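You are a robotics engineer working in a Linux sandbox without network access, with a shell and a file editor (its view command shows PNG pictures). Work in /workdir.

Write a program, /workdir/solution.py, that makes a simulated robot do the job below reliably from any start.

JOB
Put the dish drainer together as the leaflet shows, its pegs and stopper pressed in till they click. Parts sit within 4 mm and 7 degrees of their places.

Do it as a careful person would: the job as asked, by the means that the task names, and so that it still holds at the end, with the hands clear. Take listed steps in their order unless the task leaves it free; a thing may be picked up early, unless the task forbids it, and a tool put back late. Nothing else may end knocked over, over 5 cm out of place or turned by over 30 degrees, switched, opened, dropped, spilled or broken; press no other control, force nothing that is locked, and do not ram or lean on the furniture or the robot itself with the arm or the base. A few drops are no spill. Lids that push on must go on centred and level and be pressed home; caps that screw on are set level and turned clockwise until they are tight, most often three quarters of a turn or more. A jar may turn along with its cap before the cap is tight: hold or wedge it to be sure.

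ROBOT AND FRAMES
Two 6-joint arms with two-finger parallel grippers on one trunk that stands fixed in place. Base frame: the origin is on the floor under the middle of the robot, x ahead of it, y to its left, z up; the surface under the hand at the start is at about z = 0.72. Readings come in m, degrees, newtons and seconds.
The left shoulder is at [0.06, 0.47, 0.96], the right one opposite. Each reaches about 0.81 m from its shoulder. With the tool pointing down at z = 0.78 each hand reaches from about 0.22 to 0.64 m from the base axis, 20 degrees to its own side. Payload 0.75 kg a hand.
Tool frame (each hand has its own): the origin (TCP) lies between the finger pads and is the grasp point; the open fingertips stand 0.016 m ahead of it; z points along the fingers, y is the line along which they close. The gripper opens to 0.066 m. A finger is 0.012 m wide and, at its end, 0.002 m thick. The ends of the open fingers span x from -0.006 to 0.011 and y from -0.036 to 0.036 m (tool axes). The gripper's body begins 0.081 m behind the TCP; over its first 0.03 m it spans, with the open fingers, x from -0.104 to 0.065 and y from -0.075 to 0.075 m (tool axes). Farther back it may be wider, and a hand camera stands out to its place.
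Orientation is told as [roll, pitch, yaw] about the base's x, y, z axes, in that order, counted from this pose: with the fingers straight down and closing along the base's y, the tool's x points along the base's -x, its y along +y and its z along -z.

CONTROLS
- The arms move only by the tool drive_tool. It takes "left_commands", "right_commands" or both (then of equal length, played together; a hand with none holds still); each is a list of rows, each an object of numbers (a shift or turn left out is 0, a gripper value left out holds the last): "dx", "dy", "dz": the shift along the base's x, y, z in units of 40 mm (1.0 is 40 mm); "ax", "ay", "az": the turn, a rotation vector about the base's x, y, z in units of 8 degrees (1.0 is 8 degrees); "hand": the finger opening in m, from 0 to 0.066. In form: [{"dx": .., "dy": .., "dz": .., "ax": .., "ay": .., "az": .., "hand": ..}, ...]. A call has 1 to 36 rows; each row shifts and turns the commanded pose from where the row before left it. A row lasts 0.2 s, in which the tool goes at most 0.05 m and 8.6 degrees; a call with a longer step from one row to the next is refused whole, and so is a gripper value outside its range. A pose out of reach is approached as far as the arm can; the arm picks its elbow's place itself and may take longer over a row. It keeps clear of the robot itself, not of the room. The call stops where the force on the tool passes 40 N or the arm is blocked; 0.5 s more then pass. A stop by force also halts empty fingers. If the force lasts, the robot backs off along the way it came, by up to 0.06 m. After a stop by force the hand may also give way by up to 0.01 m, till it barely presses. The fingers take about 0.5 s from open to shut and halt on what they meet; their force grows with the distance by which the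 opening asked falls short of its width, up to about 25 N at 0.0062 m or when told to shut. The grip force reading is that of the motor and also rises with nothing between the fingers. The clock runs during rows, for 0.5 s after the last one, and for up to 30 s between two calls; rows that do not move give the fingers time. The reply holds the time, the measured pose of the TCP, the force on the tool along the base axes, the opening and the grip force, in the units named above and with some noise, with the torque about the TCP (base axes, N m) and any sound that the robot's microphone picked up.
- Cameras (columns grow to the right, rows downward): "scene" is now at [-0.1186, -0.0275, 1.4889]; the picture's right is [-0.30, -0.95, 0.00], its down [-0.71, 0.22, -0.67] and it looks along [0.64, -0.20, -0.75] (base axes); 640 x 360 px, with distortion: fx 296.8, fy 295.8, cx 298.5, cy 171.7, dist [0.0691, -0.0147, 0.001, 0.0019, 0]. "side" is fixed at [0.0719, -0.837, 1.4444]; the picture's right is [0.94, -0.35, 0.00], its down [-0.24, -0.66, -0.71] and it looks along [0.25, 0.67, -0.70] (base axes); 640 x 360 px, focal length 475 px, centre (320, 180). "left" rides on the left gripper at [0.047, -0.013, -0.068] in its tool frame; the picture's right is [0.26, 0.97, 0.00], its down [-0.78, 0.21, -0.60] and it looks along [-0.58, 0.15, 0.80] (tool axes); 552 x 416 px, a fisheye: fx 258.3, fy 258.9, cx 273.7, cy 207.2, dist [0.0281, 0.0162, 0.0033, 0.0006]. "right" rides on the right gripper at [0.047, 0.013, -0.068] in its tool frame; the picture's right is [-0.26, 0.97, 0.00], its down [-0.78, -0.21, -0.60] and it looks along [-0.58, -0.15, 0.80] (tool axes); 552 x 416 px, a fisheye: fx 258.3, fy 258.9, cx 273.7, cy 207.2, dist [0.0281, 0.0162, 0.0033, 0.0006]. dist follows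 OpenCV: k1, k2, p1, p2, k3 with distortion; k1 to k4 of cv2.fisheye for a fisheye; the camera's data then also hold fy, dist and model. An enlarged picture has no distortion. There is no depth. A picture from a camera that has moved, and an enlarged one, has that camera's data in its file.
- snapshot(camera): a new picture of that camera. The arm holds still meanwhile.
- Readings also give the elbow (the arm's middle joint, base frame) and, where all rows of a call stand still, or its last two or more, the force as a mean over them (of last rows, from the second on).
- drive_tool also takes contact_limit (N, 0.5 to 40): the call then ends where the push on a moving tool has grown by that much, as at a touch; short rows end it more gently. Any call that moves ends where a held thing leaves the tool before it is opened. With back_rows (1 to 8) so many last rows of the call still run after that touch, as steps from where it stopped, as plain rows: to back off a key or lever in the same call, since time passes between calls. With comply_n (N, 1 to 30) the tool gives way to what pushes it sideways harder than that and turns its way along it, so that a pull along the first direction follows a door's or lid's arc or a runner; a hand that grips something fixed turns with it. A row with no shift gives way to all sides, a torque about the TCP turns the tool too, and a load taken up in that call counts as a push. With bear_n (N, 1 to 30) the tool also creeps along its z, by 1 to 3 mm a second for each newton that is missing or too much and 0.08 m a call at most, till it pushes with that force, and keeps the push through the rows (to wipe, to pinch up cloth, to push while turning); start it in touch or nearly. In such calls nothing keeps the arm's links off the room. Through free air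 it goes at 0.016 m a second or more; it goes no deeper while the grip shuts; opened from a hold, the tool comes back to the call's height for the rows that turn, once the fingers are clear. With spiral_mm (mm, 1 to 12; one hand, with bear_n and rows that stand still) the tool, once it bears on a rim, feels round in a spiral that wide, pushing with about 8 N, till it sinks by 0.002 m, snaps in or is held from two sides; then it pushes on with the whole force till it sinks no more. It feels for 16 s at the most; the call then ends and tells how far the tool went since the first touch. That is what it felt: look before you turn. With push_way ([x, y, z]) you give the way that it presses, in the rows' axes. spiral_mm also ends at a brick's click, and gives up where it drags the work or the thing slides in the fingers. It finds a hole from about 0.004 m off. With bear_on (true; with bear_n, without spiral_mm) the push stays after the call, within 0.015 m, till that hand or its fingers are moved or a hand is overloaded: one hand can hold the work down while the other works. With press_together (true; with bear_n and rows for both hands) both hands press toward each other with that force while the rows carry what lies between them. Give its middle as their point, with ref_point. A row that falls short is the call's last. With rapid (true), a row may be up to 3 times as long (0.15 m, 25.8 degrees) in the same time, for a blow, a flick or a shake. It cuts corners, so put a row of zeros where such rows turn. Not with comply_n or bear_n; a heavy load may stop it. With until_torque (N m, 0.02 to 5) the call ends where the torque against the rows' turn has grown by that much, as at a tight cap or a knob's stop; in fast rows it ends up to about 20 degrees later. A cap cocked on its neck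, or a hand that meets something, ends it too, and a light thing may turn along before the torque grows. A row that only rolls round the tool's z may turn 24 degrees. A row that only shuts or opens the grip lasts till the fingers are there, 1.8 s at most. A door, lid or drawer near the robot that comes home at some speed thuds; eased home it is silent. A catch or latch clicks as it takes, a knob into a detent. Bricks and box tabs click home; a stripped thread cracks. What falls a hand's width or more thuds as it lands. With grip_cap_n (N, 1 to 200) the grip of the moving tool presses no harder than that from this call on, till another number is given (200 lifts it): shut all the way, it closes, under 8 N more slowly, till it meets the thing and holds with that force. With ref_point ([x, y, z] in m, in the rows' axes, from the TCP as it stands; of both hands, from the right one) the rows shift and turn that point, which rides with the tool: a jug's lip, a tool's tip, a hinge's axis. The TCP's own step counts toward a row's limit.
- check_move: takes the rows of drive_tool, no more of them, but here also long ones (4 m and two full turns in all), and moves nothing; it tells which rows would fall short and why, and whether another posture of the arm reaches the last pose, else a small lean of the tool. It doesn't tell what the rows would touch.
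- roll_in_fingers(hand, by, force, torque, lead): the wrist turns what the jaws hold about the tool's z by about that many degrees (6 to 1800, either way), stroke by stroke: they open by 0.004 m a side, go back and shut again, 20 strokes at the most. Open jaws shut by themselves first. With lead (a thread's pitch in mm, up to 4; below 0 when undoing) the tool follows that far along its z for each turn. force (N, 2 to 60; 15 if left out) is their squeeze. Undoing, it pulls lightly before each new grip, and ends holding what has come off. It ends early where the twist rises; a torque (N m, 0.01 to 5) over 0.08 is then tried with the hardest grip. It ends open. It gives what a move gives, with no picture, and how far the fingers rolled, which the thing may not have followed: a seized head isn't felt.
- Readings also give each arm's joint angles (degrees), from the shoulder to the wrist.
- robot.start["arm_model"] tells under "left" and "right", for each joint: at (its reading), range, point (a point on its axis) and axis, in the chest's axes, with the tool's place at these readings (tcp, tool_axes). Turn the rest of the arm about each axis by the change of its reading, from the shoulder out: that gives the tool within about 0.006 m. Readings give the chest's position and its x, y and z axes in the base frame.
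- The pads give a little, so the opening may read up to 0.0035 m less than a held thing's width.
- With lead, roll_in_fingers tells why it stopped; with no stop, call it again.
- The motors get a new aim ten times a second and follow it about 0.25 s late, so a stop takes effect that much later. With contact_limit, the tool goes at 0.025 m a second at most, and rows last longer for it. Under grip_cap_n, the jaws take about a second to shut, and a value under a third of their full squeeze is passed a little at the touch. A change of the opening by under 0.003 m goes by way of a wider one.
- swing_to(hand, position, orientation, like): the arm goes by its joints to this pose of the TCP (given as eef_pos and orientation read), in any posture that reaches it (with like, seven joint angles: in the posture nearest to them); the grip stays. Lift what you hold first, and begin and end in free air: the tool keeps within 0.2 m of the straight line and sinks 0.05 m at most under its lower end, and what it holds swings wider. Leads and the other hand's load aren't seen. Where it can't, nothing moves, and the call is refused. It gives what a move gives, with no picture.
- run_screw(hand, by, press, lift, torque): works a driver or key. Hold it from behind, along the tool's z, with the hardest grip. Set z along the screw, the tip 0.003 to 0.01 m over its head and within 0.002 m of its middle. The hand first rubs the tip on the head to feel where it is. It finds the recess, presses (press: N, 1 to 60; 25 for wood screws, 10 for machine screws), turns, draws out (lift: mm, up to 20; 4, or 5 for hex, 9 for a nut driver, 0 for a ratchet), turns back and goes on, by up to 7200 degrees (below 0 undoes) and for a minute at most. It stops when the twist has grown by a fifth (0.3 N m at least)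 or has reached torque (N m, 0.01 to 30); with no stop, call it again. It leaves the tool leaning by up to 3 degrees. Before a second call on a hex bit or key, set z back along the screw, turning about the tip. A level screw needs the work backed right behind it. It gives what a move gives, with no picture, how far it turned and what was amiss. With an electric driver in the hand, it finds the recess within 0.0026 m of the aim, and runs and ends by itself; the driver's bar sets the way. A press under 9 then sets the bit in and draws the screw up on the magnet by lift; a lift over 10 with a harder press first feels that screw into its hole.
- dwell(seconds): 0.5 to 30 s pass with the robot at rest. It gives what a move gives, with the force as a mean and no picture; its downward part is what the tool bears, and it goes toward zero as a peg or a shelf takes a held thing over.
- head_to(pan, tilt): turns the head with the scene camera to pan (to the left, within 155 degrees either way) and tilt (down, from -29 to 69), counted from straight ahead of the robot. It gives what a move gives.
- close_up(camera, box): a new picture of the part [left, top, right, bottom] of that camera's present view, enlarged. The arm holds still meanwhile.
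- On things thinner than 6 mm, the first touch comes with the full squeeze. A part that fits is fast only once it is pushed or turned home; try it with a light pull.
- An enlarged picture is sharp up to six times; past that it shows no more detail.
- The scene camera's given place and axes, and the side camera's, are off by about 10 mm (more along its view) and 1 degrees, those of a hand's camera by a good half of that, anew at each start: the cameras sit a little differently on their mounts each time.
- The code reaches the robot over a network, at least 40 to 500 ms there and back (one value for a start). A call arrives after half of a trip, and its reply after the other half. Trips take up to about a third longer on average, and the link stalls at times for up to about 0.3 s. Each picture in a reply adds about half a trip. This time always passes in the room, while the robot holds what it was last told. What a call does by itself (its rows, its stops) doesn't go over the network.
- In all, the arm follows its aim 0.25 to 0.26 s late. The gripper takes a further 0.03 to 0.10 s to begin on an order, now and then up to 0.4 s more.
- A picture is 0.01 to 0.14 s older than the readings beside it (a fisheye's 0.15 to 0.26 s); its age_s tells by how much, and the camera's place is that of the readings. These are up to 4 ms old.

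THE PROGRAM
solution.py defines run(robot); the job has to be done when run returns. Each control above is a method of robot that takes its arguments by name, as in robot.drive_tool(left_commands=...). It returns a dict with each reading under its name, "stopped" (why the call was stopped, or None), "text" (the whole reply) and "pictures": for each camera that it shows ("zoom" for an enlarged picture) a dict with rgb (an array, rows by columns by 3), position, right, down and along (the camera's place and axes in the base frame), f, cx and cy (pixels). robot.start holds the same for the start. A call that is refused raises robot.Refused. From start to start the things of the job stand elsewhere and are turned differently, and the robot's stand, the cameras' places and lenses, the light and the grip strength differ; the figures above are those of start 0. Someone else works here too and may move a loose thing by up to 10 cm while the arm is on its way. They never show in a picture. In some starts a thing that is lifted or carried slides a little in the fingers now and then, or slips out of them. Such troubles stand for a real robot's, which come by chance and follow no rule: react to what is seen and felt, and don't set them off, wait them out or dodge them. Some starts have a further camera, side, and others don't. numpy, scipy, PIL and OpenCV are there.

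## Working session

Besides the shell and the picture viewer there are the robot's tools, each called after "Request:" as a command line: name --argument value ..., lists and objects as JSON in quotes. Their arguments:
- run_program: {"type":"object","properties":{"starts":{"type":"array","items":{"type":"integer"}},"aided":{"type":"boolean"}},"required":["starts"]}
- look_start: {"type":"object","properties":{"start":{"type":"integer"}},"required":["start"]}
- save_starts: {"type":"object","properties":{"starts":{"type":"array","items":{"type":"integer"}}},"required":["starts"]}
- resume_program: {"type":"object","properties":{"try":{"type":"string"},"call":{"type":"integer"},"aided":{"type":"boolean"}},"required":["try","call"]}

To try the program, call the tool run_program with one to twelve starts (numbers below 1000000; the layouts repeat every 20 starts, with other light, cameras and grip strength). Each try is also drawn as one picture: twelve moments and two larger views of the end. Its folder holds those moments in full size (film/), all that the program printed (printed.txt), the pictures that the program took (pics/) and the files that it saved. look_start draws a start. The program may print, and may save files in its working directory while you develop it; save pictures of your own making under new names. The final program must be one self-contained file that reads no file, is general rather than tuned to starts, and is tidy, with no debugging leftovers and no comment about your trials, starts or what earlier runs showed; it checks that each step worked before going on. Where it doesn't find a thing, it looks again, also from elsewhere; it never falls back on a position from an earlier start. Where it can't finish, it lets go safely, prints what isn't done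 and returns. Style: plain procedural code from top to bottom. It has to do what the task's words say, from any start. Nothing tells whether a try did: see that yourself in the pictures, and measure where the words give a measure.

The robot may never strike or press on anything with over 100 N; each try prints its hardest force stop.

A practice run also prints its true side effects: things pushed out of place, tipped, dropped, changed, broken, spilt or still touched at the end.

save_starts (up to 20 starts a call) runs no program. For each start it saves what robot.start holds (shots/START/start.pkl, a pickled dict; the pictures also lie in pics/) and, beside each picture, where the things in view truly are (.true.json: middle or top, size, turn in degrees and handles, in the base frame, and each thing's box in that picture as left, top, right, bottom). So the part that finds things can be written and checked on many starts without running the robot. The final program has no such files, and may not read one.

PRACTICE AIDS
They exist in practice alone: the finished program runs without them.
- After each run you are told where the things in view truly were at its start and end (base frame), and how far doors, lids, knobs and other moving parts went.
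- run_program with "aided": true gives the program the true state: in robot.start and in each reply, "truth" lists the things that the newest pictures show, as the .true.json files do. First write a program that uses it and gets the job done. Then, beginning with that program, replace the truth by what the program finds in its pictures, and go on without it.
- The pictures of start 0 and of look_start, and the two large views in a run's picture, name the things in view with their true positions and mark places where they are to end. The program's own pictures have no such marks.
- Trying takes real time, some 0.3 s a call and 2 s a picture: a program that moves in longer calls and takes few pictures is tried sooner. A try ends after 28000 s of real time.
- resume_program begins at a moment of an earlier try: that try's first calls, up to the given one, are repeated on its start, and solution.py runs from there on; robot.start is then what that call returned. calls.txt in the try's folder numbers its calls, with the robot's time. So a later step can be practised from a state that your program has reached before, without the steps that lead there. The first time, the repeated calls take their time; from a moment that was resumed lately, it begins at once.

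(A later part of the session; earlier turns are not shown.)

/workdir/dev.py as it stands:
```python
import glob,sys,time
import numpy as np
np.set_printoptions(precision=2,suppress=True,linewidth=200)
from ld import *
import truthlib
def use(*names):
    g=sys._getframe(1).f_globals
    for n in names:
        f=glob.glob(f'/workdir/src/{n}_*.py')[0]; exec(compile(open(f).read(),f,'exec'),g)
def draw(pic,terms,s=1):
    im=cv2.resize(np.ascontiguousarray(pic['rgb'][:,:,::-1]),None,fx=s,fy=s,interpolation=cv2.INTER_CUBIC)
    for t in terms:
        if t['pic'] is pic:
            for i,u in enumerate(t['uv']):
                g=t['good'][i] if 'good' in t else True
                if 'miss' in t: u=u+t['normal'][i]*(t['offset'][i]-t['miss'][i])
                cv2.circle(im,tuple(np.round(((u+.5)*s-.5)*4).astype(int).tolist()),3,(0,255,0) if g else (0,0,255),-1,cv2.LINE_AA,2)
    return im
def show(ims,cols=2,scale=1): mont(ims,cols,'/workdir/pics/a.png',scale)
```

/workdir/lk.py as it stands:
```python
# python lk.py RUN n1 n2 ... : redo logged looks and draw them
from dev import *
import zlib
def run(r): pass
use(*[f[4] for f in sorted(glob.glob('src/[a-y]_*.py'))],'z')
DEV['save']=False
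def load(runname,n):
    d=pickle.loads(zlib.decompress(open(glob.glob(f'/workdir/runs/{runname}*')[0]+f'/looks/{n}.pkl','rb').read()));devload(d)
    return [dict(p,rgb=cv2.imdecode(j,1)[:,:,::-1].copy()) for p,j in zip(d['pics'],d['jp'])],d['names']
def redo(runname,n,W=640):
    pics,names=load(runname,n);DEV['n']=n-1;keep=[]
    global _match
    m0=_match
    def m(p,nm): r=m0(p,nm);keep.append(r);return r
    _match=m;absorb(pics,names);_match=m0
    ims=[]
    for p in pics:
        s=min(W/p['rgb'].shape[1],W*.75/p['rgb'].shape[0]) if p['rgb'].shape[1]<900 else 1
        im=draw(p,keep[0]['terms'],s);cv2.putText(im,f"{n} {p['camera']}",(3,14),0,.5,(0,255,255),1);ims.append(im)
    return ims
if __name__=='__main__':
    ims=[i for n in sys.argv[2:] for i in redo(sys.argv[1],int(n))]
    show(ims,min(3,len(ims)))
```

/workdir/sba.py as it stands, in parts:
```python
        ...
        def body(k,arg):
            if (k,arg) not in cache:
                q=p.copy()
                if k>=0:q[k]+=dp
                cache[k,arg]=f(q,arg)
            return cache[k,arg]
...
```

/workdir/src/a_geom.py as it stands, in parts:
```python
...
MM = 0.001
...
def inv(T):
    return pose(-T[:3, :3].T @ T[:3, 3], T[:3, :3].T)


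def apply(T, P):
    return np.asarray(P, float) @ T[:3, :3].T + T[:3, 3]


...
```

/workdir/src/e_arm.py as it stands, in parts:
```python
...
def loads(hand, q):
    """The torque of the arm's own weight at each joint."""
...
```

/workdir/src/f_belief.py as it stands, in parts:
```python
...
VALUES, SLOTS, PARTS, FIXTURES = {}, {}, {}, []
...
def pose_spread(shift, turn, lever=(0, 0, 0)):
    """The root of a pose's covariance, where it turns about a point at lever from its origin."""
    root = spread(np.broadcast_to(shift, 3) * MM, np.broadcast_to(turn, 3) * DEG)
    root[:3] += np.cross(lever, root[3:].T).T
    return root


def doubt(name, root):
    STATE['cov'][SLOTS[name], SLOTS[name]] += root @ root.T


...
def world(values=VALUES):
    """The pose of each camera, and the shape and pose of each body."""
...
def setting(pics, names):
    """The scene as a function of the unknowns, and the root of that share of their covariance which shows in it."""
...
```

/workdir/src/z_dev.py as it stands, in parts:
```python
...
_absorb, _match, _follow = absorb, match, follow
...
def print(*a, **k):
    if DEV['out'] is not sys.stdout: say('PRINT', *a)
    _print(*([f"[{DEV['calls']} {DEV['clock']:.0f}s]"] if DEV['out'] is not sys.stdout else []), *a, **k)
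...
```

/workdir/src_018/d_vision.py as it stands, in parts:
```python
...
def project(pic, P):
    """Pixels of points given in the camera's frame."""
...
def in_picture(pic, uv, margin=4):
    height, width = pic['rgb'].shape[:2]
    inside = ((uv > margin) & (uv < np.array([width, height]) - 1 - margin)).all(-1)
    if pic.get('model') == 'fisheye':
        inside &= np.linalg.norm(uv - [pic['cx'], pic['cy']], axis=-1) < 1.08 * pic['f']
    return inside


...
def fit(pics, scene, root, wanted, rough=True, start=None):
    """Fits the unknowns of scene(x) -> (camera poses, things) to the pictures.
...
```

```bash
cd /workdir && python lk.py 023_start241 8 10 12 && cp pics/a.png pics/b.png && python lk.py 023_start256 8 10 12 && python -c "
import cv2,numpy as np
cv2.imwrite('pics/a.png',np.vstack([cv2.imread('pics/b.png'),cv2.imread('pics/a.png')]))"; grep -h 'finger1=' runs/023*/out.txt | awk '{print $4,$5,$7}' | sed 's/[lr]:[a-z]*finger-\?1=//g' | paste - - - - - - 
```

```text
[0 0s] L8 r:rightfinger1=101/121 r:rightfinger-1=96/123 odd 2.4 r0.0mm/0.00  0.1s
[0 0s] L10 r:rightfinger1=51/123 r:rightfinger-1=54/123 odd 3.4 r0.2mm/0.06 right finger 1:AMISS right finger -1:HIDDEN 0.6s
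[0 0s] L12 r:rightfinger1=46/123 r:rightfinger-1=19/123 odd 2.9 r1.4mm/0.24 right finger 1:HIDDEN right finger -1:AMISS 0.5s
[0 0s] L8 r:rightfinger1=107/123 r:rightfinger-1=111/123 odd 3.6 r0.0mm/0.00  0.1s
[0 0s] L10 r:rightfinger1=53/123 r:rightfinger-1=22/123 odd 5.3 r0.3mm/0.14 right finger 1:HIDDEN right finger -1:AMISS 0.5s
[0 0s] L12 r:rightfinger1=38/123 r:rightfinger-1=3/123 odd 3.0 r1.0mm/0.14 right finger 1:HIDDEN right finger -1:AMISS 0.5s
119/123 120/123 2.9	121/123 119/123 0.5	115/123 116/123 0.6	120/123 120/123 3.1	121/123 123/123 1.2	109/123 123/123 1.1
122/122 122/123 1.9	121/122 110/123 0.5	118/123 101/123 0.5	101/121 98/123 2.4	51/123 55/123 3.4	41/123 18/123 2.9
120/123 119/123 1.1	121/123 120/123 0.6	122/123 84/122 0.8	114/123 122/122 1.9	116/123 122/122 1.2	113/123 123/123 1.5
117/123 122/123 1.4	118/123 121/123 0.9	122/123 107/123 0.5	120/123 121/123 3.4	109/123 123/123 0.7	98/110 123/123 1.6
123/123 121/123 2.4	119/123 119/123 0.7	123/123 107/110 2.1	117/123 119/123 1.2	121/123 122/123 0.7	99/123 121/123 0.7
113/122 118/121 2.4	116/122 116/123 0.9	123/123 79/123 0.8	115/120 122/122 2.9	119/123 118/122 0.6	110/123 121/122 1.1
122/123 120/123 1.4	111/123 120/123 1.2	123/123 100/123 0.7	118/123 122/122 1.4	116/123 116/123 0.4	105/105 123/123 0.8
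120/122 120/123 1.9	111/122 117/123 0.8	123/123 91/93 0.9	115/122 122/122 2.1	110/123 122/123 1.2	118/123 118/123 0.7
120/123 121/123 1.6	122/123 120/123 0.8	122/123 86/105 0.6	122/123 121/123 1.8	114/123 123/123 0.5	121/123 120/123 1.0
121/123 123/123 0.6	119/123 119/123 1.0	123/123 95/123 1.6	117/123 120/123 1.6	121/123 122/123 1.4	110/110 123/123 1.8
119/123 123/123 2.1	122/123 118/123 0.7	121/123 118/123 1.1	107/123 110/123 3.6	53/123 23/123 5.3	35/123 2/123 2.9
118/122 120/123 2.3	114/122 118/123 0.9	118/123 84/123 0.7	116/123 120/123 1.0	118/123 121/123 1.1	119/123 119/123 0.9
```

View /workdir/pics/a.png

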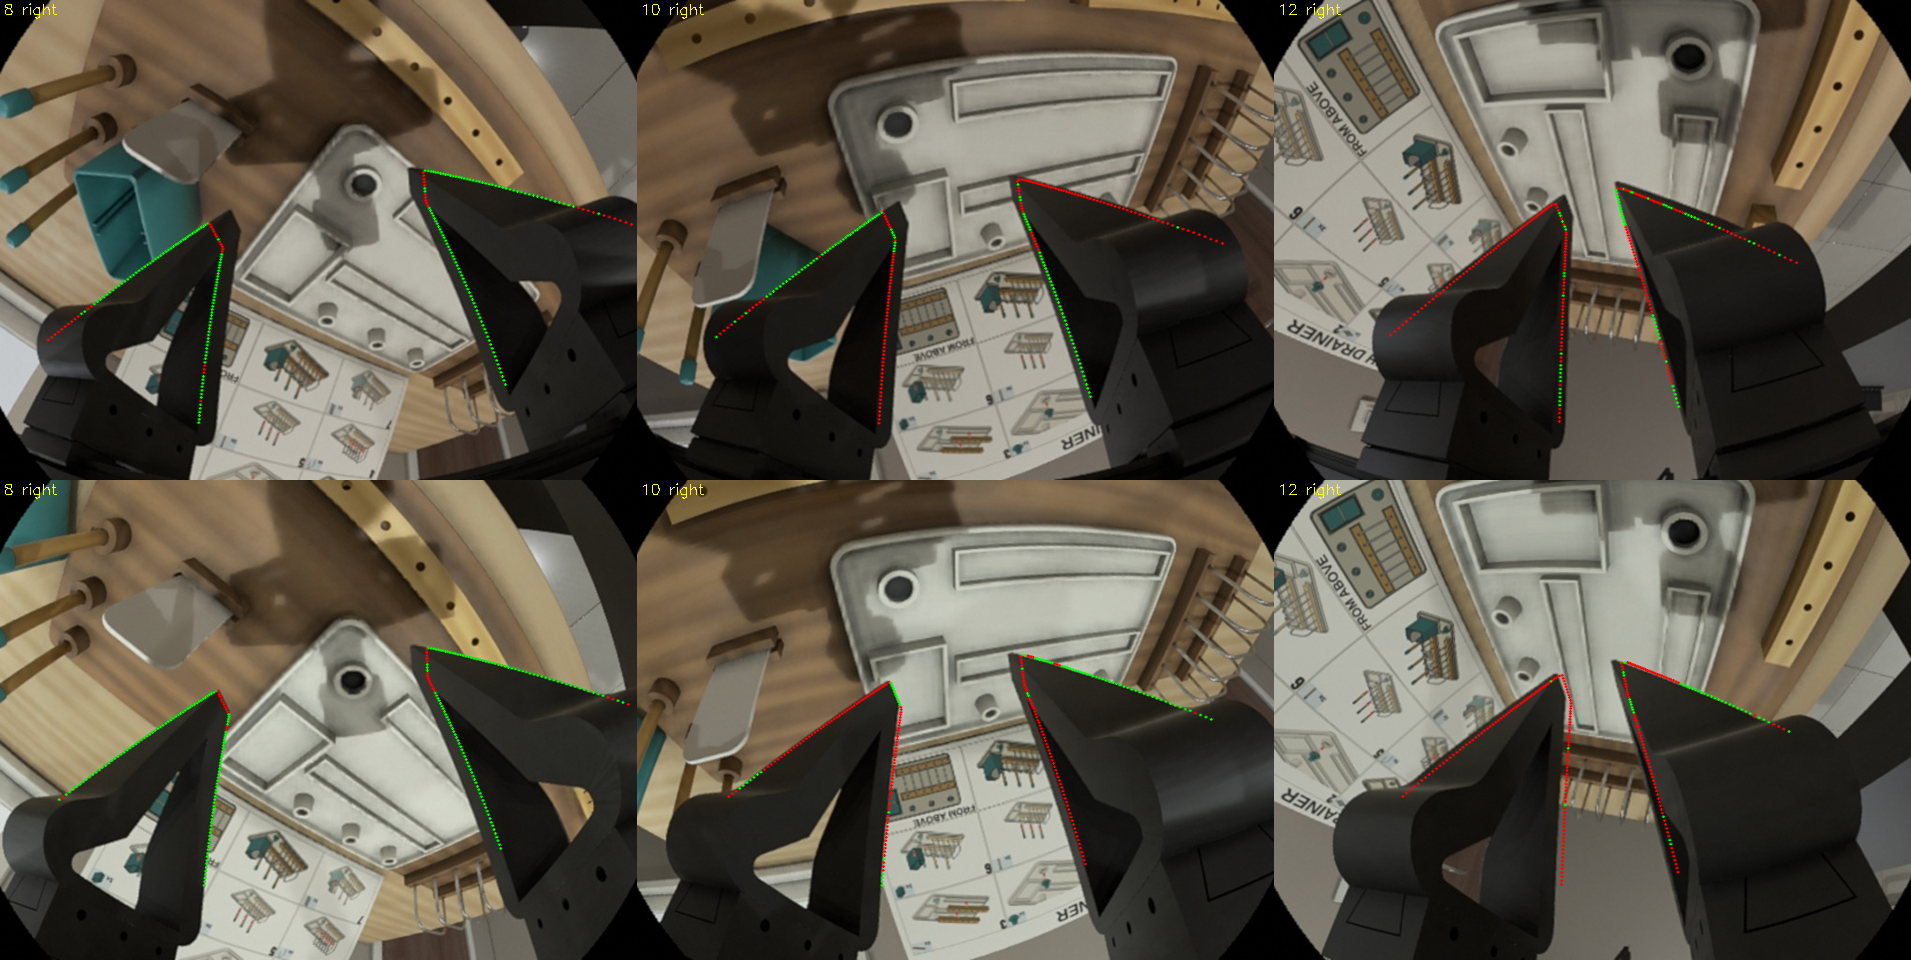

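```bash
cd /workdir && sed -n '/^def visible_samples/,$p' src/d_vision.py
```

```text
def visible_samples(pic, camera, things, k, most):
    """The edge samples of things[k] that this picture should show."""
    body, T = things[k]
    rows = body['edges']
    eye = apply(inv(T), camera[:3, 3])
    view = unit(eye - rows[:, :3])
    a, b = (rows[:, 6:9] * view).sum(1), (rows[:, 9:12] * view).sum(1)
    keep = np.where(is_mark(rows), a > .15, a * b < 0) & (abs((rows[:, 3:6] * view).sum(1)) < .997)
    rows = rows[keep & ((rows[:, 15] != STEP) | ((rows[:, 12:15] * view).sum(1) < .25))]
    rows[rows[:, 15] == STEP, 15] = LIGHT
    rows = thinned(rows[in_picture(pic, project(pic, apply(inv(camera) @ T, rows[:, :3])))], 2 * most)
    rows = rows[~blocked(body, eye, rows[:, :3], np.where(is_mark(rows) | (rows[:, 15] == CREASE), .999, 1e3), -.25 * MM)]
    rows[rows[:, 15] == CREASE, 15] = PLAIN
    sight = apply(T, body['middle']) - camera[:3, 3]
    for j, (other, U) in enumerate(things):
        offset = apply(U, other['middle']) - camera[:3, 3]
        nearest = sight * np.clip(offset @ sight / (sight @ sight), 0, 1)
        if j != k and len(rows) and np.linalg.norm(offset - nearest) < other['radius'] + body['radius']:
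            to_other = inv(U) @ T
            rows = rows[~blocked(other, apply(to_other, eye), apply(to_other, rows[:, :3]), .995, other['slack'])]
    return thinned(rows, most)


def view_motions(scene, n, wanted):
    """For each camera and wanted thing: the derivatives of the thing's pose in the camera's frame."""
    def views(x):
        cameras, things = scene(x)
        return {(i, k): inv(camera) @ things[k][1] for i, camera in enumerate(cameras) for k in wanted}

    now, moved = views(np.zeros(n)), [views(1e-3 * e) for e in np.eye(n)]
    return {key: np.array([(m[key] - now[key])[:3] for m in moved]) / 1e-3 for key in now}


def edge_terms(pics, cameras, things, motions, most):
    """For each picture and wanted thing: pixels, normals and the pixels' derivatives."""
    terms = []
    for (i, k), motion in motions.items():
        pic, view = pics[i], inv(cameras[i]) @ things[k][1]
        rows = visible_samples(pic, cameras[i], things, k, most)
        if len(rows) < 3:
            continue
        points = apply(view, rows[:, :3])
        uv = project(pic, points)
        moved = project(pic, points + 1e-3 * (rows[:, :3] @ motion[:, :, :3].transpose(0, 2, 1) + motion[:, None, :, 3]))
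        tangent, side = (project(pic, apply(view, rows[:, :3] + 1e-4 * rows[:, c:c + 3])) - uv for c in (3, 12))
        normal = unit(tangent)[:, ::-1] * [1, -1]
        normal *= np.where((normal * side).sum(1) < 0, -1, 1)[:, None]
        terms.append(dict(pic=pic, view=i, thing=k, rows=rows, uv=uv, normal=normal, kind=rows[:, 15].astype(int),
                          noise=np.hypot(.35, things[k][0]['blur'] * pic['f'] / np.linalg.norm(points, axis=1)),
                          J=(moved - uv) / 1e-3, slope=((moved - uv) * normal).sum(2).T / 1e-3))
    return terms


def edge_offsets(term, radius):
    """For each sample, the way to the best edge along its normal, and that edge's strength."""
    uv, normal, kind = term['uv'], term['normal'], term['kind'][:, None]
    half = int(np.ceil(radius.max())) + 3
    d = np.arange(-half, half + 1)
    line = uv[:, None] + d[:, None] * normal[:, None]
    profile = 0
    for along in (-1.5, 0, 1.5):
        at = (line + along * (normal[:, ::-1] * [1, -1])[:, None]).astype(np.float32)
        profile = profile + cv2.remap(smoothed(term['pic']), at, None, cv2.INTER_LINEAR,
                                      borderMode=cv2.BORDER_REPLICATE) / 3
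    total, teal, yellow = hues(profile)
    change = (profile[:, 3:-1] - profile[:, 1:-3]) / 2
    size = np.linalg.norm(change, axis=2) * 3 ** .5
    size = np.where(kind == LIGHT, np.maximum(change.sum(2), 0), size)
    teal, yellow = teal[:, 4:] - teal[:, :-4], yellow[:, 4:] - yellow[:, :-4]
    gate = np.select([kind == TEAL, kind == WOOD], [teal / .25, np.maximum(yellow / .06, .5)], 1)
    contrast = size / total[:, 2:-2]
    strength = (contrast / (contrast + .02) * np.clip(gate, 0, 1))[:, 1:-1]
    before, here, after = size[:, :-2], size[:, 1:-1], size[:, 2:]
    offset = d[3:-3] + np.clip((before - after) / (2 * (before - 2 * here + after) - 1e-9), -.5, .5)
    merit = strength * np.exp(-(offset / radius[:, None]) ** 2) * ((here > before) & (here >= after))
    merit *= abs(offset) <= radius[:, None]
    best = np.arange(len(uv)), merit.argmax(1)
    return offset[best], np.where(merit[best] > 0, strength[best], 0)


def dark_dots(pic, shrink):
    """From 0 to a half: how much darker than all that lies round it a dot of a rail hole's size is."""
    brightness = hues(smoothed(pic))[0]
    radius = int(pic['f'] * 7 * MM / (1.0 if pic['camera'] == 'scene' else .35)) + 1
    ring = cv2.circle(np.zeros((2 * radius + 1,) * 2, np.uint8), (radius, radius), radius, 1)
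    dots = np.clip(cv2.erode(brightness, ring) / brightness - 1.25, 0, .5)
    return cv2.dilate(dots, np.ones((shrink, shrink)))


def edge_maps(pic, kind, shrink):
    """Edge strength of one kind for twelve directions of the normal, in a smaller picture."""
    key = 'maps', kind, shrink
    if key not in pic:
        fine = max(1, shrink // 2)
        total, teal, yellow = hues(cv2.resize(smoothed(pic), None, fx=1 / fine, fy=1 / fine, interpolation=cv2.INTER_AREA))
        height, width = (np.array(total.shape) + 1) // 2
        cell = np.add.outer(np.arange(total.shape[0]) // 2 * width, np.arange(total.shape[1]) // 2)
        maps = np.zeros((12, height, width), np.float32)
        layers = {LIGHT: [np.log(total)], TEAL: [teal * .4], WOOD: [yellow], GREY: [-yellow], PLAIN: [np.log(total), yellow]}
        if kind == SPOT:
            maps[:] = cv2.resize(dark_dots(pic, shrink), (int(width), int(height)), interpolation=cv2.INTER_AREA)
        for layer in layers.get(kind, []):
            size, heading = cv2.cartToPolar(cv2.Sobel(layer, -1, 1, 0) / 8, cv2.Sobel(layer, -1, 0, 1) / 8)
            edge = size > .003
            index = (heading[edge] * 6 / np.pi + .5).astype(int) % 12 * (height * width) + cell[edge]
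            strength = (size[edge] - .003) / (size[edge] + .02) / 4
            np.maximum(maps, np.bincount(index, strength, maps.size).reshape(maps.shape), out=maps)
        if kind == PLAIN:
            maps = maps + np.roll(maps, 6, 0)
        maps = np.array([cv2.GaussianBlur(maps[k] + .4 * (maps[k - 1] + maps[k - 11]), (0, 0), .7) for k in range(12)])
        pic[key] = (np.sqrt(np.minimum(maps, 1)) * 255).astype(np.uint8)
    return pic[key]


def map_scores(term, steps, shrink):
    """The summed edge strength at a term's samples after each of these steps of the unknowns."""
    direction = np.round(np.arctan2(term['normal'][:, 1], term['normal'][:, 0]) * 6 / np.pi).astype(int) % 12
    steps, score = np.c_[steps, np.ones(len(steps))].astype(np.float32), 0
    for kind in np.unique(term['kind']):
        maps, chosen = edge_maps(term['pic'], kind, shrink), term['kind'] == kind
        start = (term['uv'][chosen] + .5) / shrink - .5 + np.outer(direction[chosen], [0, maps.shape[1]])
        at = steps @ np.r_[term['J'][:, chosen] / shrink, [start]].reshape(steps.shape[1], -1).astype(np.float32)
        strength = cv2.remap(maps.reshape(-1, maps.shape[2]), at.reshape(len(steps), -1, 2), None, cv2.INTER_LINEAR)
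        score = score + strength.sum(1) / 255
    return score


def rough_search(terms, x):
    """A random search round x, from coarse to fine, for the best overall match of edges."""
    slope = np.concatenate([t['slope'] for t in terms])
    strengths, axes = np.linalg.eigh(slope.T @ slope / len(slope))
    pixels = np.sqrt(np.maximum(strengths, 1e-9))
    shrink = int(2 ** np.clip(np.round(np.log2(pixels.max() / 3)), 1, 4))
    crowd = RNG.normal(size=(1500, len(x))) * 1.1 * (pixels > .4 * shrink) @ axes.T
    crowd[0] = 0
    while True:
        for narrow in (1.0, .6, .4):
            score = sum(map_scores(t, crowd, shrink) for t in terms) / len(slope)
            best = crowd[np.argsort(.002 * ((x + crowd) ** 2).sum(1) - score)[:30]]
            step = np.minimum(narrow * shrink * .7 / pixels, .5 * narrow)
            crowd = np.r_[best, np.repeat(best, 10, 0) + RNG.normal(size=(300, len(x))) * step @ axes.T]
        if shrink <= 2:
            return x + best[0]
        shrink //= 2


def fit(pics, scene, root, wanted, rough=True, start=None):
    """Fits the unknowns of scene(x) -> (camera poses, things) to the pictures.

    root is the square root of their covariance beforehand. Gives x, its new root, and for each
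    wanted thing how many of its samples lie on an edge and how many were looked at."""
    z = np.zeros(root.shape[1]) if start is None else np.linalg.lstsq(root, start, rcond=None)[0]
    motions = view_motions(lambda step: scene(root @ (z + step)), len(z), wanted)
    terms = edge_terms(pics, *scene(root @ z), motions, 130) if rough else []
    if terms:
        z = rough_search(terms, z)
    information = np.eye(len(z))
    for radius in (6, 4, 2.5, 2):
        terms = edge_terms(pics, *scene(root @ z), motions, 350)
        if not terms:
            break
        for t in terms:
            t['offset'], t['strength'] = edge_offsets(t, radius * t['noise'] / .45)
        A, offset, strength, noise = (np.concatenate([t[k] for t in terms]) for k in ('slope', 'offset', 'strength', 'noise'))
        step = np.zeros(len(z))
        for width in (2.0, 1.4, 1.0, .7):
            miss = (offset - A @ step) / noise
            weight = .15 * strength ** 2 / noise ** 2 / (1 + (miss / (width * radius)) ** 2) ** 2
            information = A.T @ (A * weight[:, None]) + np.eye(len(z))
            step = np.linalg.solve(information, A.T @ (weight * offset) - z)
        z = z + step
        for t in terms:
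            t['miss'] = t['offset'] - t['slope'] @ step
            t['good'] = (abs(t['miss']) < 2.2 * t['noise']) & (t['strength'] > .25)
    good, seen = (np.array([sum(count(t['good']) for t in terms if t['thing'] == k) for k in wanted])
                  for count in (np.count_nonzero, len))
    return dict(x=root @ z, root=root @ np.linalg.cholesky(np.linalg.inv(information)), odd=np.linalg.norm(z),
                good=good, seen=seen, share=good / np.maximum(seen, 1), terms=terms)


def mosaic(tiles):
    """One wide picture from enlarged pictures of the same camera."""
    f = tiles[0]['f']
    low = np.min([[-t['cx'] * f / t['f'], -t['cy'] * f / t['f']] for t in tiles], 0)
    high = np.max([(np.array(t['rgb'].shape[1::-1]) - [t['cx'], t['cy']]) * f / t['f'] for t in tiles], 0)
    size = tuple(int(v) for v in high - low)
    total, weights = np.zeros((*size[::-1], 3), np.float32), np.zeros((*size[::-1], 1), np.float32)
    for t in tiles:
        s = f / t['f']
        M = np.c_[s * np.eye(2), -low - .5 - s * (np.array([t['cx'], t['cy']]) - .5)]
        rows, columns = (np.minimum(np.arange(n), np.arange(n)[::-1]) for n in t['rgb'].shape[:2])
        weight = cv2.warpAffine(np.minimum.outer(rows, columns).astype(np.float32), M, size)[..., None]
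        total += weight * cv2.warpAffine(np.ascontiguousarray(t['rgb']), M, size, flags=cv2.INTER_CUBIC,
                                         borderMode=cv2.BORDER_REPLICATE)
        weights += weight
    return dict(tiles[0], rgb=(total / (weights + 1e-6)).astype(np.uint8), cx=-low[0], cy=-low[1])
```

```bash
cd /workdir && cat > cal.py <<'EOF'
from lk import *
import lk,re
G=vars(lk)
def flat(pic,hand,pc):
    cameras,bodies=world()
    pts=np.vstack([apply(T,body['cloud']*.6+body['middle']*.4) for n,(body,T) in bodies.items() if n.startswith(hand+' finger')])
    uv=project(pic,apply(inv(cameras[hand]),pts));uv=uv[in_picture(pic,uv)].astype(int)
    v=pic['rgb'][uv[:,1],uv[:,0]]
    level=np.percentile(v,pc,axis=0)
    return dict({k:v for k,v in pic.items() if k!='smooth' and not isinstance(k,tuple)},rgb=np.maximum(pic['rgb'],level.astype(np.uint8))),level
for f in sorted(glob.glob('runs/018*/out.txt')+glob.glob('runs/023*/out.txt')):
    r=f.split('/')[1];L=[int(m) for m in re.findall(r'L(\d+) [lr]:\w+finger1',open(f).read())]
    for n in (L[0],L[3]):
        s=''
        for pc in (0,50,70):
            out=[]
            for seed in range(4):
                pics,names=load(r,n);p,level=flat(pics[0],pics[0]['camera'],pc)
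                res=_match([p],names);out.append(np.r_[res['good'].sum(),res['x'][SLOTS[p['camera']+' camera']][:3]/MM])
            out=np.array(out);b=out[out[:,0].argmax()]
            s+=f" | {int(level[1])} {out[:,0].min():.0f}-{b[0]:.0f} {b[1:].round(1)} sp{abs(out[:,1:]-b[1:]).max():.1f}"
        G['_print'](r[-3:],p['camera'][0],s,flush=True)
EOF
python cal.py
```

```text
Traceback (most recent call last):
  File "/workdir/cal.py", line 19, in <module>
    res=_match([p],names);out.append(np.r_[res['good'].sum(),res['x'][SLOTS[p['camera']+' camera']][:3]/MM])
        ^^^^^^
NameError: name '_match' is not defined
```

```bash
cd /workdir && sed -i "s/res=_match(/res=G['_match'](/" cal.py && python cal.py
```

```text
220 l  | 6 235-235 [-3.6 -3.1 -0.3] sp0.0 | 41 235-235 [-3.6 -3.1 -0.3] sp0.0 | 48 234-235 [-3.6 -3.1 -0.4] sp0.0
220 r  | 10 233-233 [-1.1  2.8  1.1] sp0.0 | 46 230-230 [-1.1  2.8  1. ] sp0.0 | 59 231-231 [-1.   2.8  0.8] sp0.0
221 l  | 1 242-242 [-1.1  0.7  4.5] sp0.0 | 29 242-242 [-1.1  0.7  4.5] sp0.0 | 33 242-242 [-1.1  0.7  4.5] sp0.0
221 r  | 4 242-242 [ 0.6 -0.3 -3.8] sp0.0 | 29 241-241 [ 0.6 -0.3 -3.8] sp0.0 | 48 240-240 [ 0.8 -0.4 -4.2] sp0.0
222 l  | 0 216-216 [-0.7  3.5  5. ] sp0.0 | 29 214-214 [-0.6  3.3  4.7] sp0.0 | 33 212-212 [-0.6  3.2  4.7] sp0.0
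222 r  | 4 241-241 [-6.6 -1.7  2.5] sp0.0 | 37 241-241 [-6.6 -1.7  2.4] sp0.0 | 53 237-237 [-6.6 -1.6  2.2] sp0.0
223 l  | 9 235-235 [4.2 0.5 1.6] sp0.0 | 51 235-235 [4.1 0.5 1.5] sp0.0 | 72 234-234 [4.2 0.5 1.4] sp0.0
223 r  | 4 226-226 [-3.6 -1.5  4. ] sp0.0 | 39 226-226 [-3.6 -1.6  3.8] sp0.0 | 66 219-219 [-3.5 -1.5  3.5] sp0.0
227 l  | 2 239-239 [-9.9 -2.3  1.5] sp0.0 | 39 239-239 [-9.9 -2.3  1.4] sp0.0 | 58 238-238 [-9.8 -2.3  1.1] sp0.0
227 r  | 4 235-235 [-7.3 -2.8  6.6] sp0.0 | 42 233-233 [-7.3 -2.8  6.5] sp0.0 | 52 233-234 [-7.3 -2.8  6.5] sp0.0
228 l  | 2 235-235 [-4.6  1.6 -2.5] sp0.0 | 19 235-235 [-4.6  1.6 -2.5] sp0.0 | 24 235-235 [-4.6  1.6 -2.5] sp0.0
228 r  | 0 237-237 [-0.5 -0.7 -1.3] sp0.0 | 19 237-237 [-0.5 -0.7 -1.3] sp0.0 | 41 237-237 [-0.5 -0.7 -1.5] sp0.0
229 l  | 4 231-231 [-9.4 -0.3  2.3] sp0.0 | 28 231-231 [-9.4 -0.3  2.3] sp0.0 | 37 234-234 [-9.4 -0.3  2.2] sp0.0
229 r  | 9 215-216 [-7.7  3.9 -3.2] sp0.0 | 35 216-216 [-7.6  3.8 -3.4] sp0.0 | 66 217-217 [-7.4  3.7 -4. ] sp0.0
230 l  | 2 243-243 [ 3.2 -3.9  1. ] sp0.0 | 30 243-243 [ 3.2 -3.9  1. ] sp0.0 | 33 243-243 [ 3.2 -3.9  0.9] sp0.0
230 r  | 4 245-245 [-2.8 -1.6  4.9] sp0.0 | 30 245-245 [-2.8 -1.6  4.9] sp0.0 | 37 245-245 [-2.8 -1.7  4.9] sp0.0
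232 l  | 0 236-236 [-7.1 -0.8  0.6] sp0.0 | 36 236-236 [-7.1 -0.8  0.6] sp0.0 | 45 237-237 [-7.1 -0.8  0.6] sp0.0
232 r  | 4 233-233 [-6.6 -4.7  2.1] sp0.0 | 29 233-234 [-6.6 -4.7  2.1] sp0.0 | 46 234-234 [-6.5 -4.7  1.9] sp0.0
234 l  | 0 232-233 [-3.3  4.   8.3] sp0.0 | 29 232-233 [-3.3  4.   8.3] sp0.0 | 34 232-232 [-3.3  4.   8.3] sp0.0
234 r  | 4 228-228 [ 6.8 -3.3  0.2] sp0.0 | 43 228-228 [ 6.8 -3.3  0.1] sp0.0 | 77 223-223 [ 7.  -3.5 -0.2] sp0.0
236 l  | 0 241-241 [13.4 -0.9 -0.2] sp0.0 | 41 241-241 [13.4 -1.  -0.2] sp0.0 | 52 239-240 [13.4 -0.9 -0.3] sp0.0
236 r  | 0 235-235 [-4.2  1.1 -5.9] sp0.0 | 33 235-235 [-4.2  1.1 -5.9] sp0.0 | 50 235-235 [-4.2  1.1 -6.1] sp0.0
239 l  | 1 242-242 [-3.5 -3.5  1.3] sp0.0 | 24 242-242 [-3.5 -3.5  1.4] sp0.0 | 27 242-242 [-3.5 -3.5  1.3] sp0.0
239 r  | 5 233-233 [-5.1 -1.6  8.2] sp0.0 | 26 233-233 [-5.1 -1.6  8.2] sp0.0 | 47 232-232 [-5.1 -1.6  8.1] sp0.0
240 l  | 2 239-239 [-0.2  5.4 -8.9] sp0.0 | 40 239-239 [-0.2  5.4 -8.9] sp0.0 | 48 238-238 [-0.2  5.4 -9. ] sp0.0
240 r  | 2 240-240 [11.2  1.9 -7.8] sp0.0 | 41 240-240 [11.2  1.9 -7.9] sp0.0 | 52 241-241 [11.3  1.8 -8.1] sp0.0
241 l  | 4 243-243 [-5.4 -1.3 -5.1] sp0.0 | 24 243-243 [-5.4 -1.3 -5.1] sp0.0 | 28 243-243 [-5.4 -1.3 -5.1] sp0.0
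241 r  | 4 197-197 [-2.   1.   8.9] sp0.0 | 26 243-243 [  5.    0.8 -10.1] sp0.0 | 34 243-243 [  5.    0.8 -10.3] sp0.0
242 l  | 1 239-239 [-2.7 -2.4  0.6] sp0.0 | 32 239-239 [-2.7 -2.4  0.6] sp0.0 | 39 239-239 [-2.7 -2.4  0.6] sp0.0
242 r  | 5 236-236 [-8.1 -0.3  1.7] sp0.0 | 38 233-233 [-8.1 -0.3  1.5] sp0.0 | 53 234-234 [-8.  -0.2  1.3] sp0.0
243 l  | 0 239-239 [-0.1  3.2  0.6] sp0.0 | 22 239-239 [-0.1  3.2  0.6] sp0.0 | 24 239-239 [-0.1  3.2  0.6] sp0.0
243 r  | 6 211-241 [ 6.2 10.5 -9.2] sp5.1 | 28 241-241 [ 6.2 10.5 -9.2] sp0.0 | 40 239-240 [ 6.2 10.5 -9.4] sp0.0
247 l  | 2 243-244 [ 1.6 -8.3 -5.9] sp0.0 | 30 243-243 [ 1.6 -8.3 -6. ] sp0.0 | 36 243-243 [ 1.6 -8.2 -6. ] sp0.0
247 r  | 3 236-236 [ 2.2 -0.2 -2.4] sp0.0 | 29 235-235 [ 2.2 -0.2 -2.4] sp0.0 | 47 236-236 [ 2.2 -0.2 -2.6] sp0.0
248 l  | 1 231-231 [-9.2 -0.1  4. ] sp0.0 | 29 231-231 [-9.2 -0.1  4. ] sp0.0 | 43 230-230 [-9.2 -0.1  3.9] sp0.0
248 r  | 5 237-237 [-12.2   1.5   4.5] sp0.0 | 44 238-239 [-12.2   1.4   4.3] sp0.0 | 87 224-224 [-12.    1.4   3.7] sp0.0
249 l  | 1 242-242 [-1.4  4.6  0.2] sp0.0 | 31 242-242 [-1.4  4.6  0.2] sp0.0 | 39 241-241 [-1.4  4.6  0.1] sp0.0
249 r  | 1 240-240 [-2.6  3.2 -3.3] sp0.0 | 47 239-239 [-2.5  3.2 -3.5] sp0.0 | 59 238-238 [-2.4  3.2 -3.7] sp0.0
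250 l  | 9 240-240 [-4.7 -4.9 -5.4] sp0.0 | 41 240-240 [-4.7 -4.9 -5.4] sp0.0 | 47 240-241 [-4.7 -4.9 -5.4] sp0.0
250 r  | 0 237-237 [-4.8 -7.9 -1.1] sp0.0 | 30 237-237 [-4.8 -7.9 -1.2] sp0.0 | 65 236-236 [-4.6 -8.1 -1.6] sp0.0
252 l  | 0 241-241 [ 4.9 -4.7 -0.4] sp0.0 | 29 241-241 [ 4.9 -4.7 -0.4] sp0.0 | 32 240-240 [ 4.9 -4.7 -0.4] sp0.0
252 r  | 5 241-243 [ 6.8  1.8 -1. ] sp0.0 | 36 242-243 [ 6.8  1.7 -1.1] sp0.0 | 51 242-242 [ 6.9  1.7 -1.2] sp0.0
254 l  | 0 244-244 [-0.9  0.6  1.9] sp0.0 | 30 244-244 [-0.9  0.6  1.9] sp0.0 | 34 244-244 [-0.9  0.6  1.9] sp0.0
254 r  | 11 237-237 [1.4 5.4 3.4] sp0.0 | 40 237-237 [1.4 5.4 3.4] sp0.0 | 58 238-238 [1.5 5.4 3.2] sp0.0
256 l  | 6 242-242 [ 6.5 -2.9 -4.5] sp0.0 | 31 242-242 [ 6.5 -2.9 -4.5] sp0.0 | 36 242-242 [ 6.5 -2.9 -4.6] sp0.0
256 r  | 0 218-218 [ 0.5 -3.5  4.7] sp0.0 | 33 217-217 [ 0.6 -3.3  4.3] sp0.0 | 41 215-215 [ 0.7 -3.   4.1] sp0.0
259 l  | 0 238-238 [-8.8 -2.7  4. ] sp0.0 | 32 238-238 [-8.8 -2.7  4. ] sp0.0 | 48 237-237 [-8.8 -2.7  4. ] sp0.0
259 r  | 7 236-236 [-0.4 -2.1  1.6] sp0.0 | 27 236-236 [-0.4 -2.1  1.6] sp0.0 | 55 236-236 [-0.3 -2.1  1.4] sp0.0
```

```bash
cd /workdir && python - <<'EOF'
s=open('cal.py').read()
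i=s.index("        s=''")
s=s[:i]+'''        s=''
        for pc in (0,50):
            out=[]
            pics,names=load(r,n);p,level=flat(pics[0],pics[0]['camera'],pc)
            doubt(p['camera']+' camera',pose_spread(3.5,0))
            scene,root=setting([p],names)
            for seed in range(6):
                res=fit([p],scene,root,[0,1]);out.append(np.r_[res['good'].sum(),res['x'][SLOTS[p['camera']+' camera']][:3]/MM])
            out=np.array(out);b=out[out[:,0].argmax()]
            if abs(out[:,1:]-b[1:]).max()>.5 or r[-3:] in ('256','241'): s+=f" | {int(level[1])} {out[:,0].astype(int)} {b[1:].round(1)} sp{abs(out[:,1:]-b[1:]).max():.1f}"
        if s: G['_print'](r[-3:],p['camera'][0],s,flush=True)
'''
open('cal.py','w').write(s)
EOF
python cal.py
```

```text
241 l  | 4 [243 243 243 243 243 243] [-5.4 -1.3 -5.1] sp0.0 | 24 [243 243 243 243 243 243] [-5.4 -1.3 -5.1] sp0.0
241 r  | 4 [243 243 243 243 243 243] [  5.    0.8 -10.1] sp0.0 | 26 [243 243 243 243 243 243] [  5.    0.8 -10.1] sp0.0
256 l  | 6 [242 242 242 242 242 242] [ 6.6 -2.9 -4.5] sp0.0 | 31 [242 242 242 242 242 242] [ 6.5 -2.9 -4.6] sp0.0
256 r  | 0 [242 242 242 242 242 242] [ 2.6  1.8 -2.4] sp0.0 | 33 [242 242 242 242 242 242] [ 2.6  1.8 -2.5] sp0.0
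```

```bash
cd /workdir && f() { sed -n "$2" runs/023_start$1/out.txt | cut -c1-${3:-200}; }; grep -n 'INSERT\|PICK\|PRINT\|PUTDOWN' runs/023_start240/out.txt | cut -c1-190 | head -24; n=$(grep -n INSERT runs/023_start240/out.txt | sed -n 4p | cut -d: -f1); f 240 "$n,$((n+26))p"
```

```text
23:[33 76s] PICK right stopper 1 cost 0.2 [ 0.  0. 19.] z [-0.05  0.08 -1.  ] at [-115.48 -430.41   -9.03] axis [ 0.05 -0.08  1.  ]
32:[43 92s] INSERT right stopper 1 z [-0.02  0.01 -1.  ] q [ 42.  33. 104.  -1.  44.  -7.]
48:[61 129s] PICK right rail 2 cost 1.4 [ 0.   30.   13.21] z [-0.17 -0.01 -0.99] at [  86.96 -289.22    1.34] axis [-0.  0.  1.]
57:[72 156s] INSERT right rail 2 z [ 0.01  0.18 -0.98] q [ 52.  40.  90.   6.  43. 133.]
82:[103 209s] PICK left rail 1 cost 2.7 [ 0.   15.   14.64] z [-0.09 -0.5  -0.86] at [-182.28  234.52    1.36] axis [0.04 0.   1.  ]
87:[106 216s] PRINT Trouble: there is no room to take the rail 1 this way
92:[110 234s] PICK left rail 1 cost 2.0 [ 0.   30.   13.93] z [ 0.04  0.33 -0.94] at [-124.63  236.32    1.59] axis [-0.    0.01  1.  ]
101:[120 254s] INSERT left rail 1 z [-0.   -0.34 -0.94] q [ -46.   58.   54.  -15.   53. -132.]
131:[160 323s] PRINT Trouble: the left arm cannot reach there
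134:[162 332s] PUTDOWN left [-151.62  188.22    1.  ] [0. 0. 1.]
141:[173 354s] PICK right rail 1 cost 1.1 [ 0.   15.   13.93] z [ 0.01  0.34 -0.94] at [-150.67  186.     -0.25] axis [-0.01  0.    1.  ]
150:[184 381s] INSERT right rail 1 z [ 0.02  0.34 -0.94] q [ 42.  50.  71.  17.  46. -62.]
222:[278 532s] PRINT Trouble: the rail 1 does not find its way in
225:[280 545s] INSERT right rail 1 z [ 0.02  0.09 -1.  ] q [ 48.  63.  43.   0.  70. 135.]
288:[362 692s] PRINT Trouble: the rail 1 does not find its way in
290:[364 705s] PRINT GAVE UP ('rail', 1)
292:[364 705s] PUTDOWN right [-169.49  -60.68    1.  ] [0. 0. 1.]
299:[376 737s] PICK right peg 1 cost 0.4 [  0.   0. 112.] z [ 0.26  0.   -0.97] at [  84.59 -344.58    0.01] axis [-0. -0.  1.]
308:[386 752s] INSERT right peg 1 z [ 0.19  0.2  -0.96] q [44. 54. 45. -2. 66. -3.]
326:[405 790s] PICK right peg 2 cost 1.0 [  0.   0. 112.] z [ 0.56 -0.32 -0.77] at [  24.23 -343.59    1.75] axis [-0. -0.  1.]
337:[417 812s] INSERT right peg 2 z [ 0.45  0.45 -0.77] q [50. 52. 58. -8. 31.  6.]
358:[439 852s] PICK right peg 3 cost 0.1 [  0.   0. 112.] z [ 0.25 -0.06 -0.97] at [ -36.07 -343.9     0.99] axis [-0.   -0.01  1.  ]
367:[449 870s] INSERT right peg 3 z [ 0.19  0.19 -0.96] q [ 38.  41.  69.  -0.  54. -11.]
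388:[470 904s] PICK right cup 1 cost 0.0 [ 0.  0. 76.] z [ 0.   0.1 -1. ] at [  -5.91 -425.4    -0.78] axis [-0.  -0.1  1. ]
[184 381s] INSERT right rail 1 z [ 0.02  0.34 -0.94] q [ 42.  50.  71.  17.  46. -62.]
[189 396s] L62 r:tray=201/249 r:rail1=204/248 s:tray=304/350 s:rail1=216/252 l:tray=263/350 l:rail1=246/297 odd 1.4 l1.0mm/0.43 r1.8mm/0.65  0.5s
[189 396s] held [ 1.4  0.6 23.8  0.3  0.6 23.2] tilt [-0.4  0.1]
[189 396s] slant [0.15 0.4  1.  ]
[190 400s] peck [-0.1  0.3 12.4 -0.4  0.3 11.6] tilt [0.1 0.2]
[193 400s] L63 r:tray=171/223 r:rail1=200/250 s:tray=291/350 s:rail1=200/252 l:tray=188/350 l:rail1=250/297 odd 1.5 l0.3mm/0.02 r0.3mm/0.08  0.5s
[193 400s] held [ 1.5 -0.6 12.4  0.9 -0.6 11.8] tilt [-0.2  0.2]
[194 405s] PECK [ 1.9  2.5  8.5  2.1  2.5 11. ] tilt [-0.4 -0.7]
[195 410s] PECK [ 1.6  2.1  8.6  2.   2.1 10.7] tilt [-0.3 -0.5]
[196 413s] peck [ 1.5  3.  12.7  1.3  3.  12.9] tilt [-0.1 -0.1]
[199 413s] L64 r:tray=187/228 r:rail1=208/259 s:tray=290/350 s:rail1=206/255 l:tray=190/350 l:rail1=241/297 odd 3.2 l0.4mm/0.07 r0.7mm/0.25  0.5s
[199 413s] held [ 1.8  1.8 12.7  3.2  1.8 13.3] tilt [-0.4 -0.1]
[200 418s] PECK [ 1.3  2.1  9.1  1.3  2.1 11.4] tilt [-0.5 -0.6]
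[201 422s] PECK [ 1.8  1.7  8.8  2.3  1.6 11.7] tilt [-0.4 -0.8]
[202 425s] peck [ 1.2  2.5 12.8  1.6  2.5 12.8] tilt [-0.1  0. ]
[205 425s] L65 r:tray=166/225 r:rail1=218/269 s:tray=289/350 s:rail1=211/256 l:tray=201/350 l:rail1=222/297 odd 1.8 l0.4mm/0.03 r0.2mm/0.08  1.2s
[205 425s] held [ 2.   1.3 12.7  3.1  1.3 12.4] tilt [-0.4  0.1]
[206 431s] PECK [-0.4  0.1  5.9 -1.   0.1  6.7] tilt [-0.1 -0.2]
[207 433s] push 1.0 [-0.1 -0.5  4.  -1.1 -0.5  3.6] tilt [0.1 0.1] [-13.5, -11.2, 6.5]
[208 435s] push 1.0 [ 0.1 -0.1  3.7 -0.8 -0.1  3.5] tilt [0.1 0. ] [-6.1, -6.1, 11.8]
[209 437s] push 3.0 [ 0.2  0.   3.7 -1.   0.   3.1] tilt [-0.1  0.1] [-1.1, 0.5, 13.1]
[210 439s] push 5.0 [ 0.1 -0.   3.8 -1.1 -0.   3. ] tilt [-0.2  0.2] [1.4, 1.5, 14.3]
[214 440s] L66 r:tray=166/208 r:rail1=222/284 s:tray=288/350 s:rail1=144/193 l:tray=212/350 l:rail1=167/209 odd 2.2 l0.2mm/0.04 r0.3mm/0.04  0.8s
[214 440s] held [ 0.6  0.2 -1.5  0.8 -0.2 10.6] tilt [-0.6 -3.1]
[215 443s] push 1.0 [-0.7 -0.2  3.9 -0.5 -0.2  3.5] tilt [-0.   0.1] [-11.3, -11.1, 7.0]
[216 445s] push 3.0 [-0.5 -0.2  3.8 -0.5 -0.2  3.3] tilt [-0.1  0.2] [-1.6, -0.7, 11.6]
[217 447s] push 5.0 [-0.5 -0.2  3.9 -0.8 -0.2  2.8] tilt [-0.2  0.3] [-0.9, 0.4, 11.5]
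```

```bash
cd /workdir && cat pk.py; python - <<'EOF'
import pickle,zlib
d=pickle.loads(zlib.decompress(open('runs/023_start240/looks/64.pkl','rb').read()))
for t in d['truth']: print({k:v for k,v in t.items() if k!='box'})
EOF
```

```text
import sys,glob,re,numpy as np
kind=sys.argv[2];D=dict(stopper=7,rail=8.5,hoop=24,peg=20,cup=14,divider=92)[kind]
for f in sorted(glob.glob(f'runs/{sys.argv[1]}*/out.txt')):
    L=open(f).read().split('\n');cur=None;s=''
    for i,l in enumerate(L):
        if 'INSERT' in l:
            cur=l.split()[4]
            if cur==kind: s+=' /'+l.split()[3][0]+l.split()[0][1:]
        if cur==kind and ' PECK ' in l and 'tilt' in l:
            v=np.array(re.findall(r'-?[\d.]+',l.split('PECK')[1].split('tilt')[0]),float).reshape(-1,3).mean(0)
            nxt=next((m for m in L[i+1:] if ' push ' in m or ' peck ' in m or 'Trouble' in m),'')
            s+=f" {v[0]:.0f},{v[1]:.0f}:{D-v[2]:.1f}"+('*' if ' push ' in nxt else '')
    if s: print(f.split('start')[1][:3],s.replace('-0,','0,').replace(',-0:',',0:'))
{'name': 'bamboo rail', 'centre': [0.46, -0.004, 0.76], 'size': [0.22, 0.024, 0.024], 'yaw': -90.0, 'tilt': 0, 'foot_top_z': [0.747, 0.772]}
{'name': 'bamboo rail', 'centre': [0.357, -0.04, 0.747], 'size': [0.22, 0.024, 0.024], 'yaw': -90.0, 'tilt': 0, 'foot_top_z': [0.735, 0.759]}
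{'name': 'plate hoop', 'centre': [0.352, 0.2, 0.779], 'size': [0.106, 0.005, 0.098], 'yaw': -90.0, 'tilt': 3, 'foot_top_z': [0.73, 0.828]}
{'name': 'plate hoop', 'centre': [0.39, 0.2, 0.779], 'size': [0.106, 0.005, 0.098], 'yaw': -90.0, 'tilt': 3, 'foot_top_z': [0.73, 0.828]}
{'name': 'plate hoop', 'centre': [0.428, 0.2, 0.779], 'size': [0.106, 0.005, 0.098], 'yaw': -90.0, 'tilt': 3, 'foot_top_z': [0.73, 0.828]}
{'name': 'plate hoop', 'centre': [0.466, 0.2, 0.779], 'size': [0.106, 0.005, 0.098], 'yaw': -90.0, 'tilt': 3, 'foot_top_z': [0.73, 0.828]}
{'name': 'plate hoop', 'centre': [0.504, 0.2, 0.779], 'size': [0.106, 0.005, 0.098], 'yaw': -90.0, 'tilt': 3, 'foot_top_z': [0.73, 0.828]}
{'name': 'plate hoop', 'centre': [0.542, 0.2, 0.779], 'size': [0.106, 0.005, 0.098], 'yaw': -90.0, 'tilt': 3, 'foot_top_z': [0.73, 0.828]}
{'name': 'cutlery cup', 'centre': [0.431, -0.511, 0.773], 'size': [0.056, 0.1, 0.095], 'yaw': 48.0, 'tilt': 6, 'foot_top_z': [0.72, 0.826]}
{'name': 'cup divider', 'centre': [0.385, -0.325, 0.786], 'size': [0.049, 0.003, 0.112], 'yaw': -90.0, 'tilt': 0, 'foot_top_z': [0.73, 0.842]}
{'name': 'glass peg', 'centre': [0.52, -0.425, 0.792], 'size': [0.014, 0.014, 0.124], 'yaw': -90.0, 'tilt': 0, 'foot_top_z': [0.73, 0.854]}
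{'name': 'glass peg', 'centre': [0.46, -0.425, 0.792], 'size': [0.014, 0.014, 0.124], 'yaw': -90.0, 'tilt': 0, 'foot_top_z': [0.73, 0.854]}
{'name': 'glass peg', 'centre': [0.4, -0.425, 0.792], 'size': [0.014, 0.014, 0.124], 'yaw': -90.0, 'tilt': 0, 'foot_top_z': [0.73, 0.854]}
{'name': 'drain stopper', 'centre': [0.365, -0.196, 0.751], 'size': [0.031, 0.031, 0.029], 'yaw': -94.0, 'tilt': 0, 'foot_top_z': [0.736, 0.765]}
{'name': 'drainer base', 'centre': [0.435, -0.08, 0.742], 'size': [0.32, 0.22, 0.025], 'yaw': -90.0, 'tilt': 0, 'foot_top_z': [0.73, 0.755]}
{'name': 'oak work board', 'centre': [0.395, -0.08, 0.735], 'size': [0.78, 0.33, 0.03], 'yaw': -90.0, 'tilt': 0, 'foot_top_z': [0.72, 0.75]}
```

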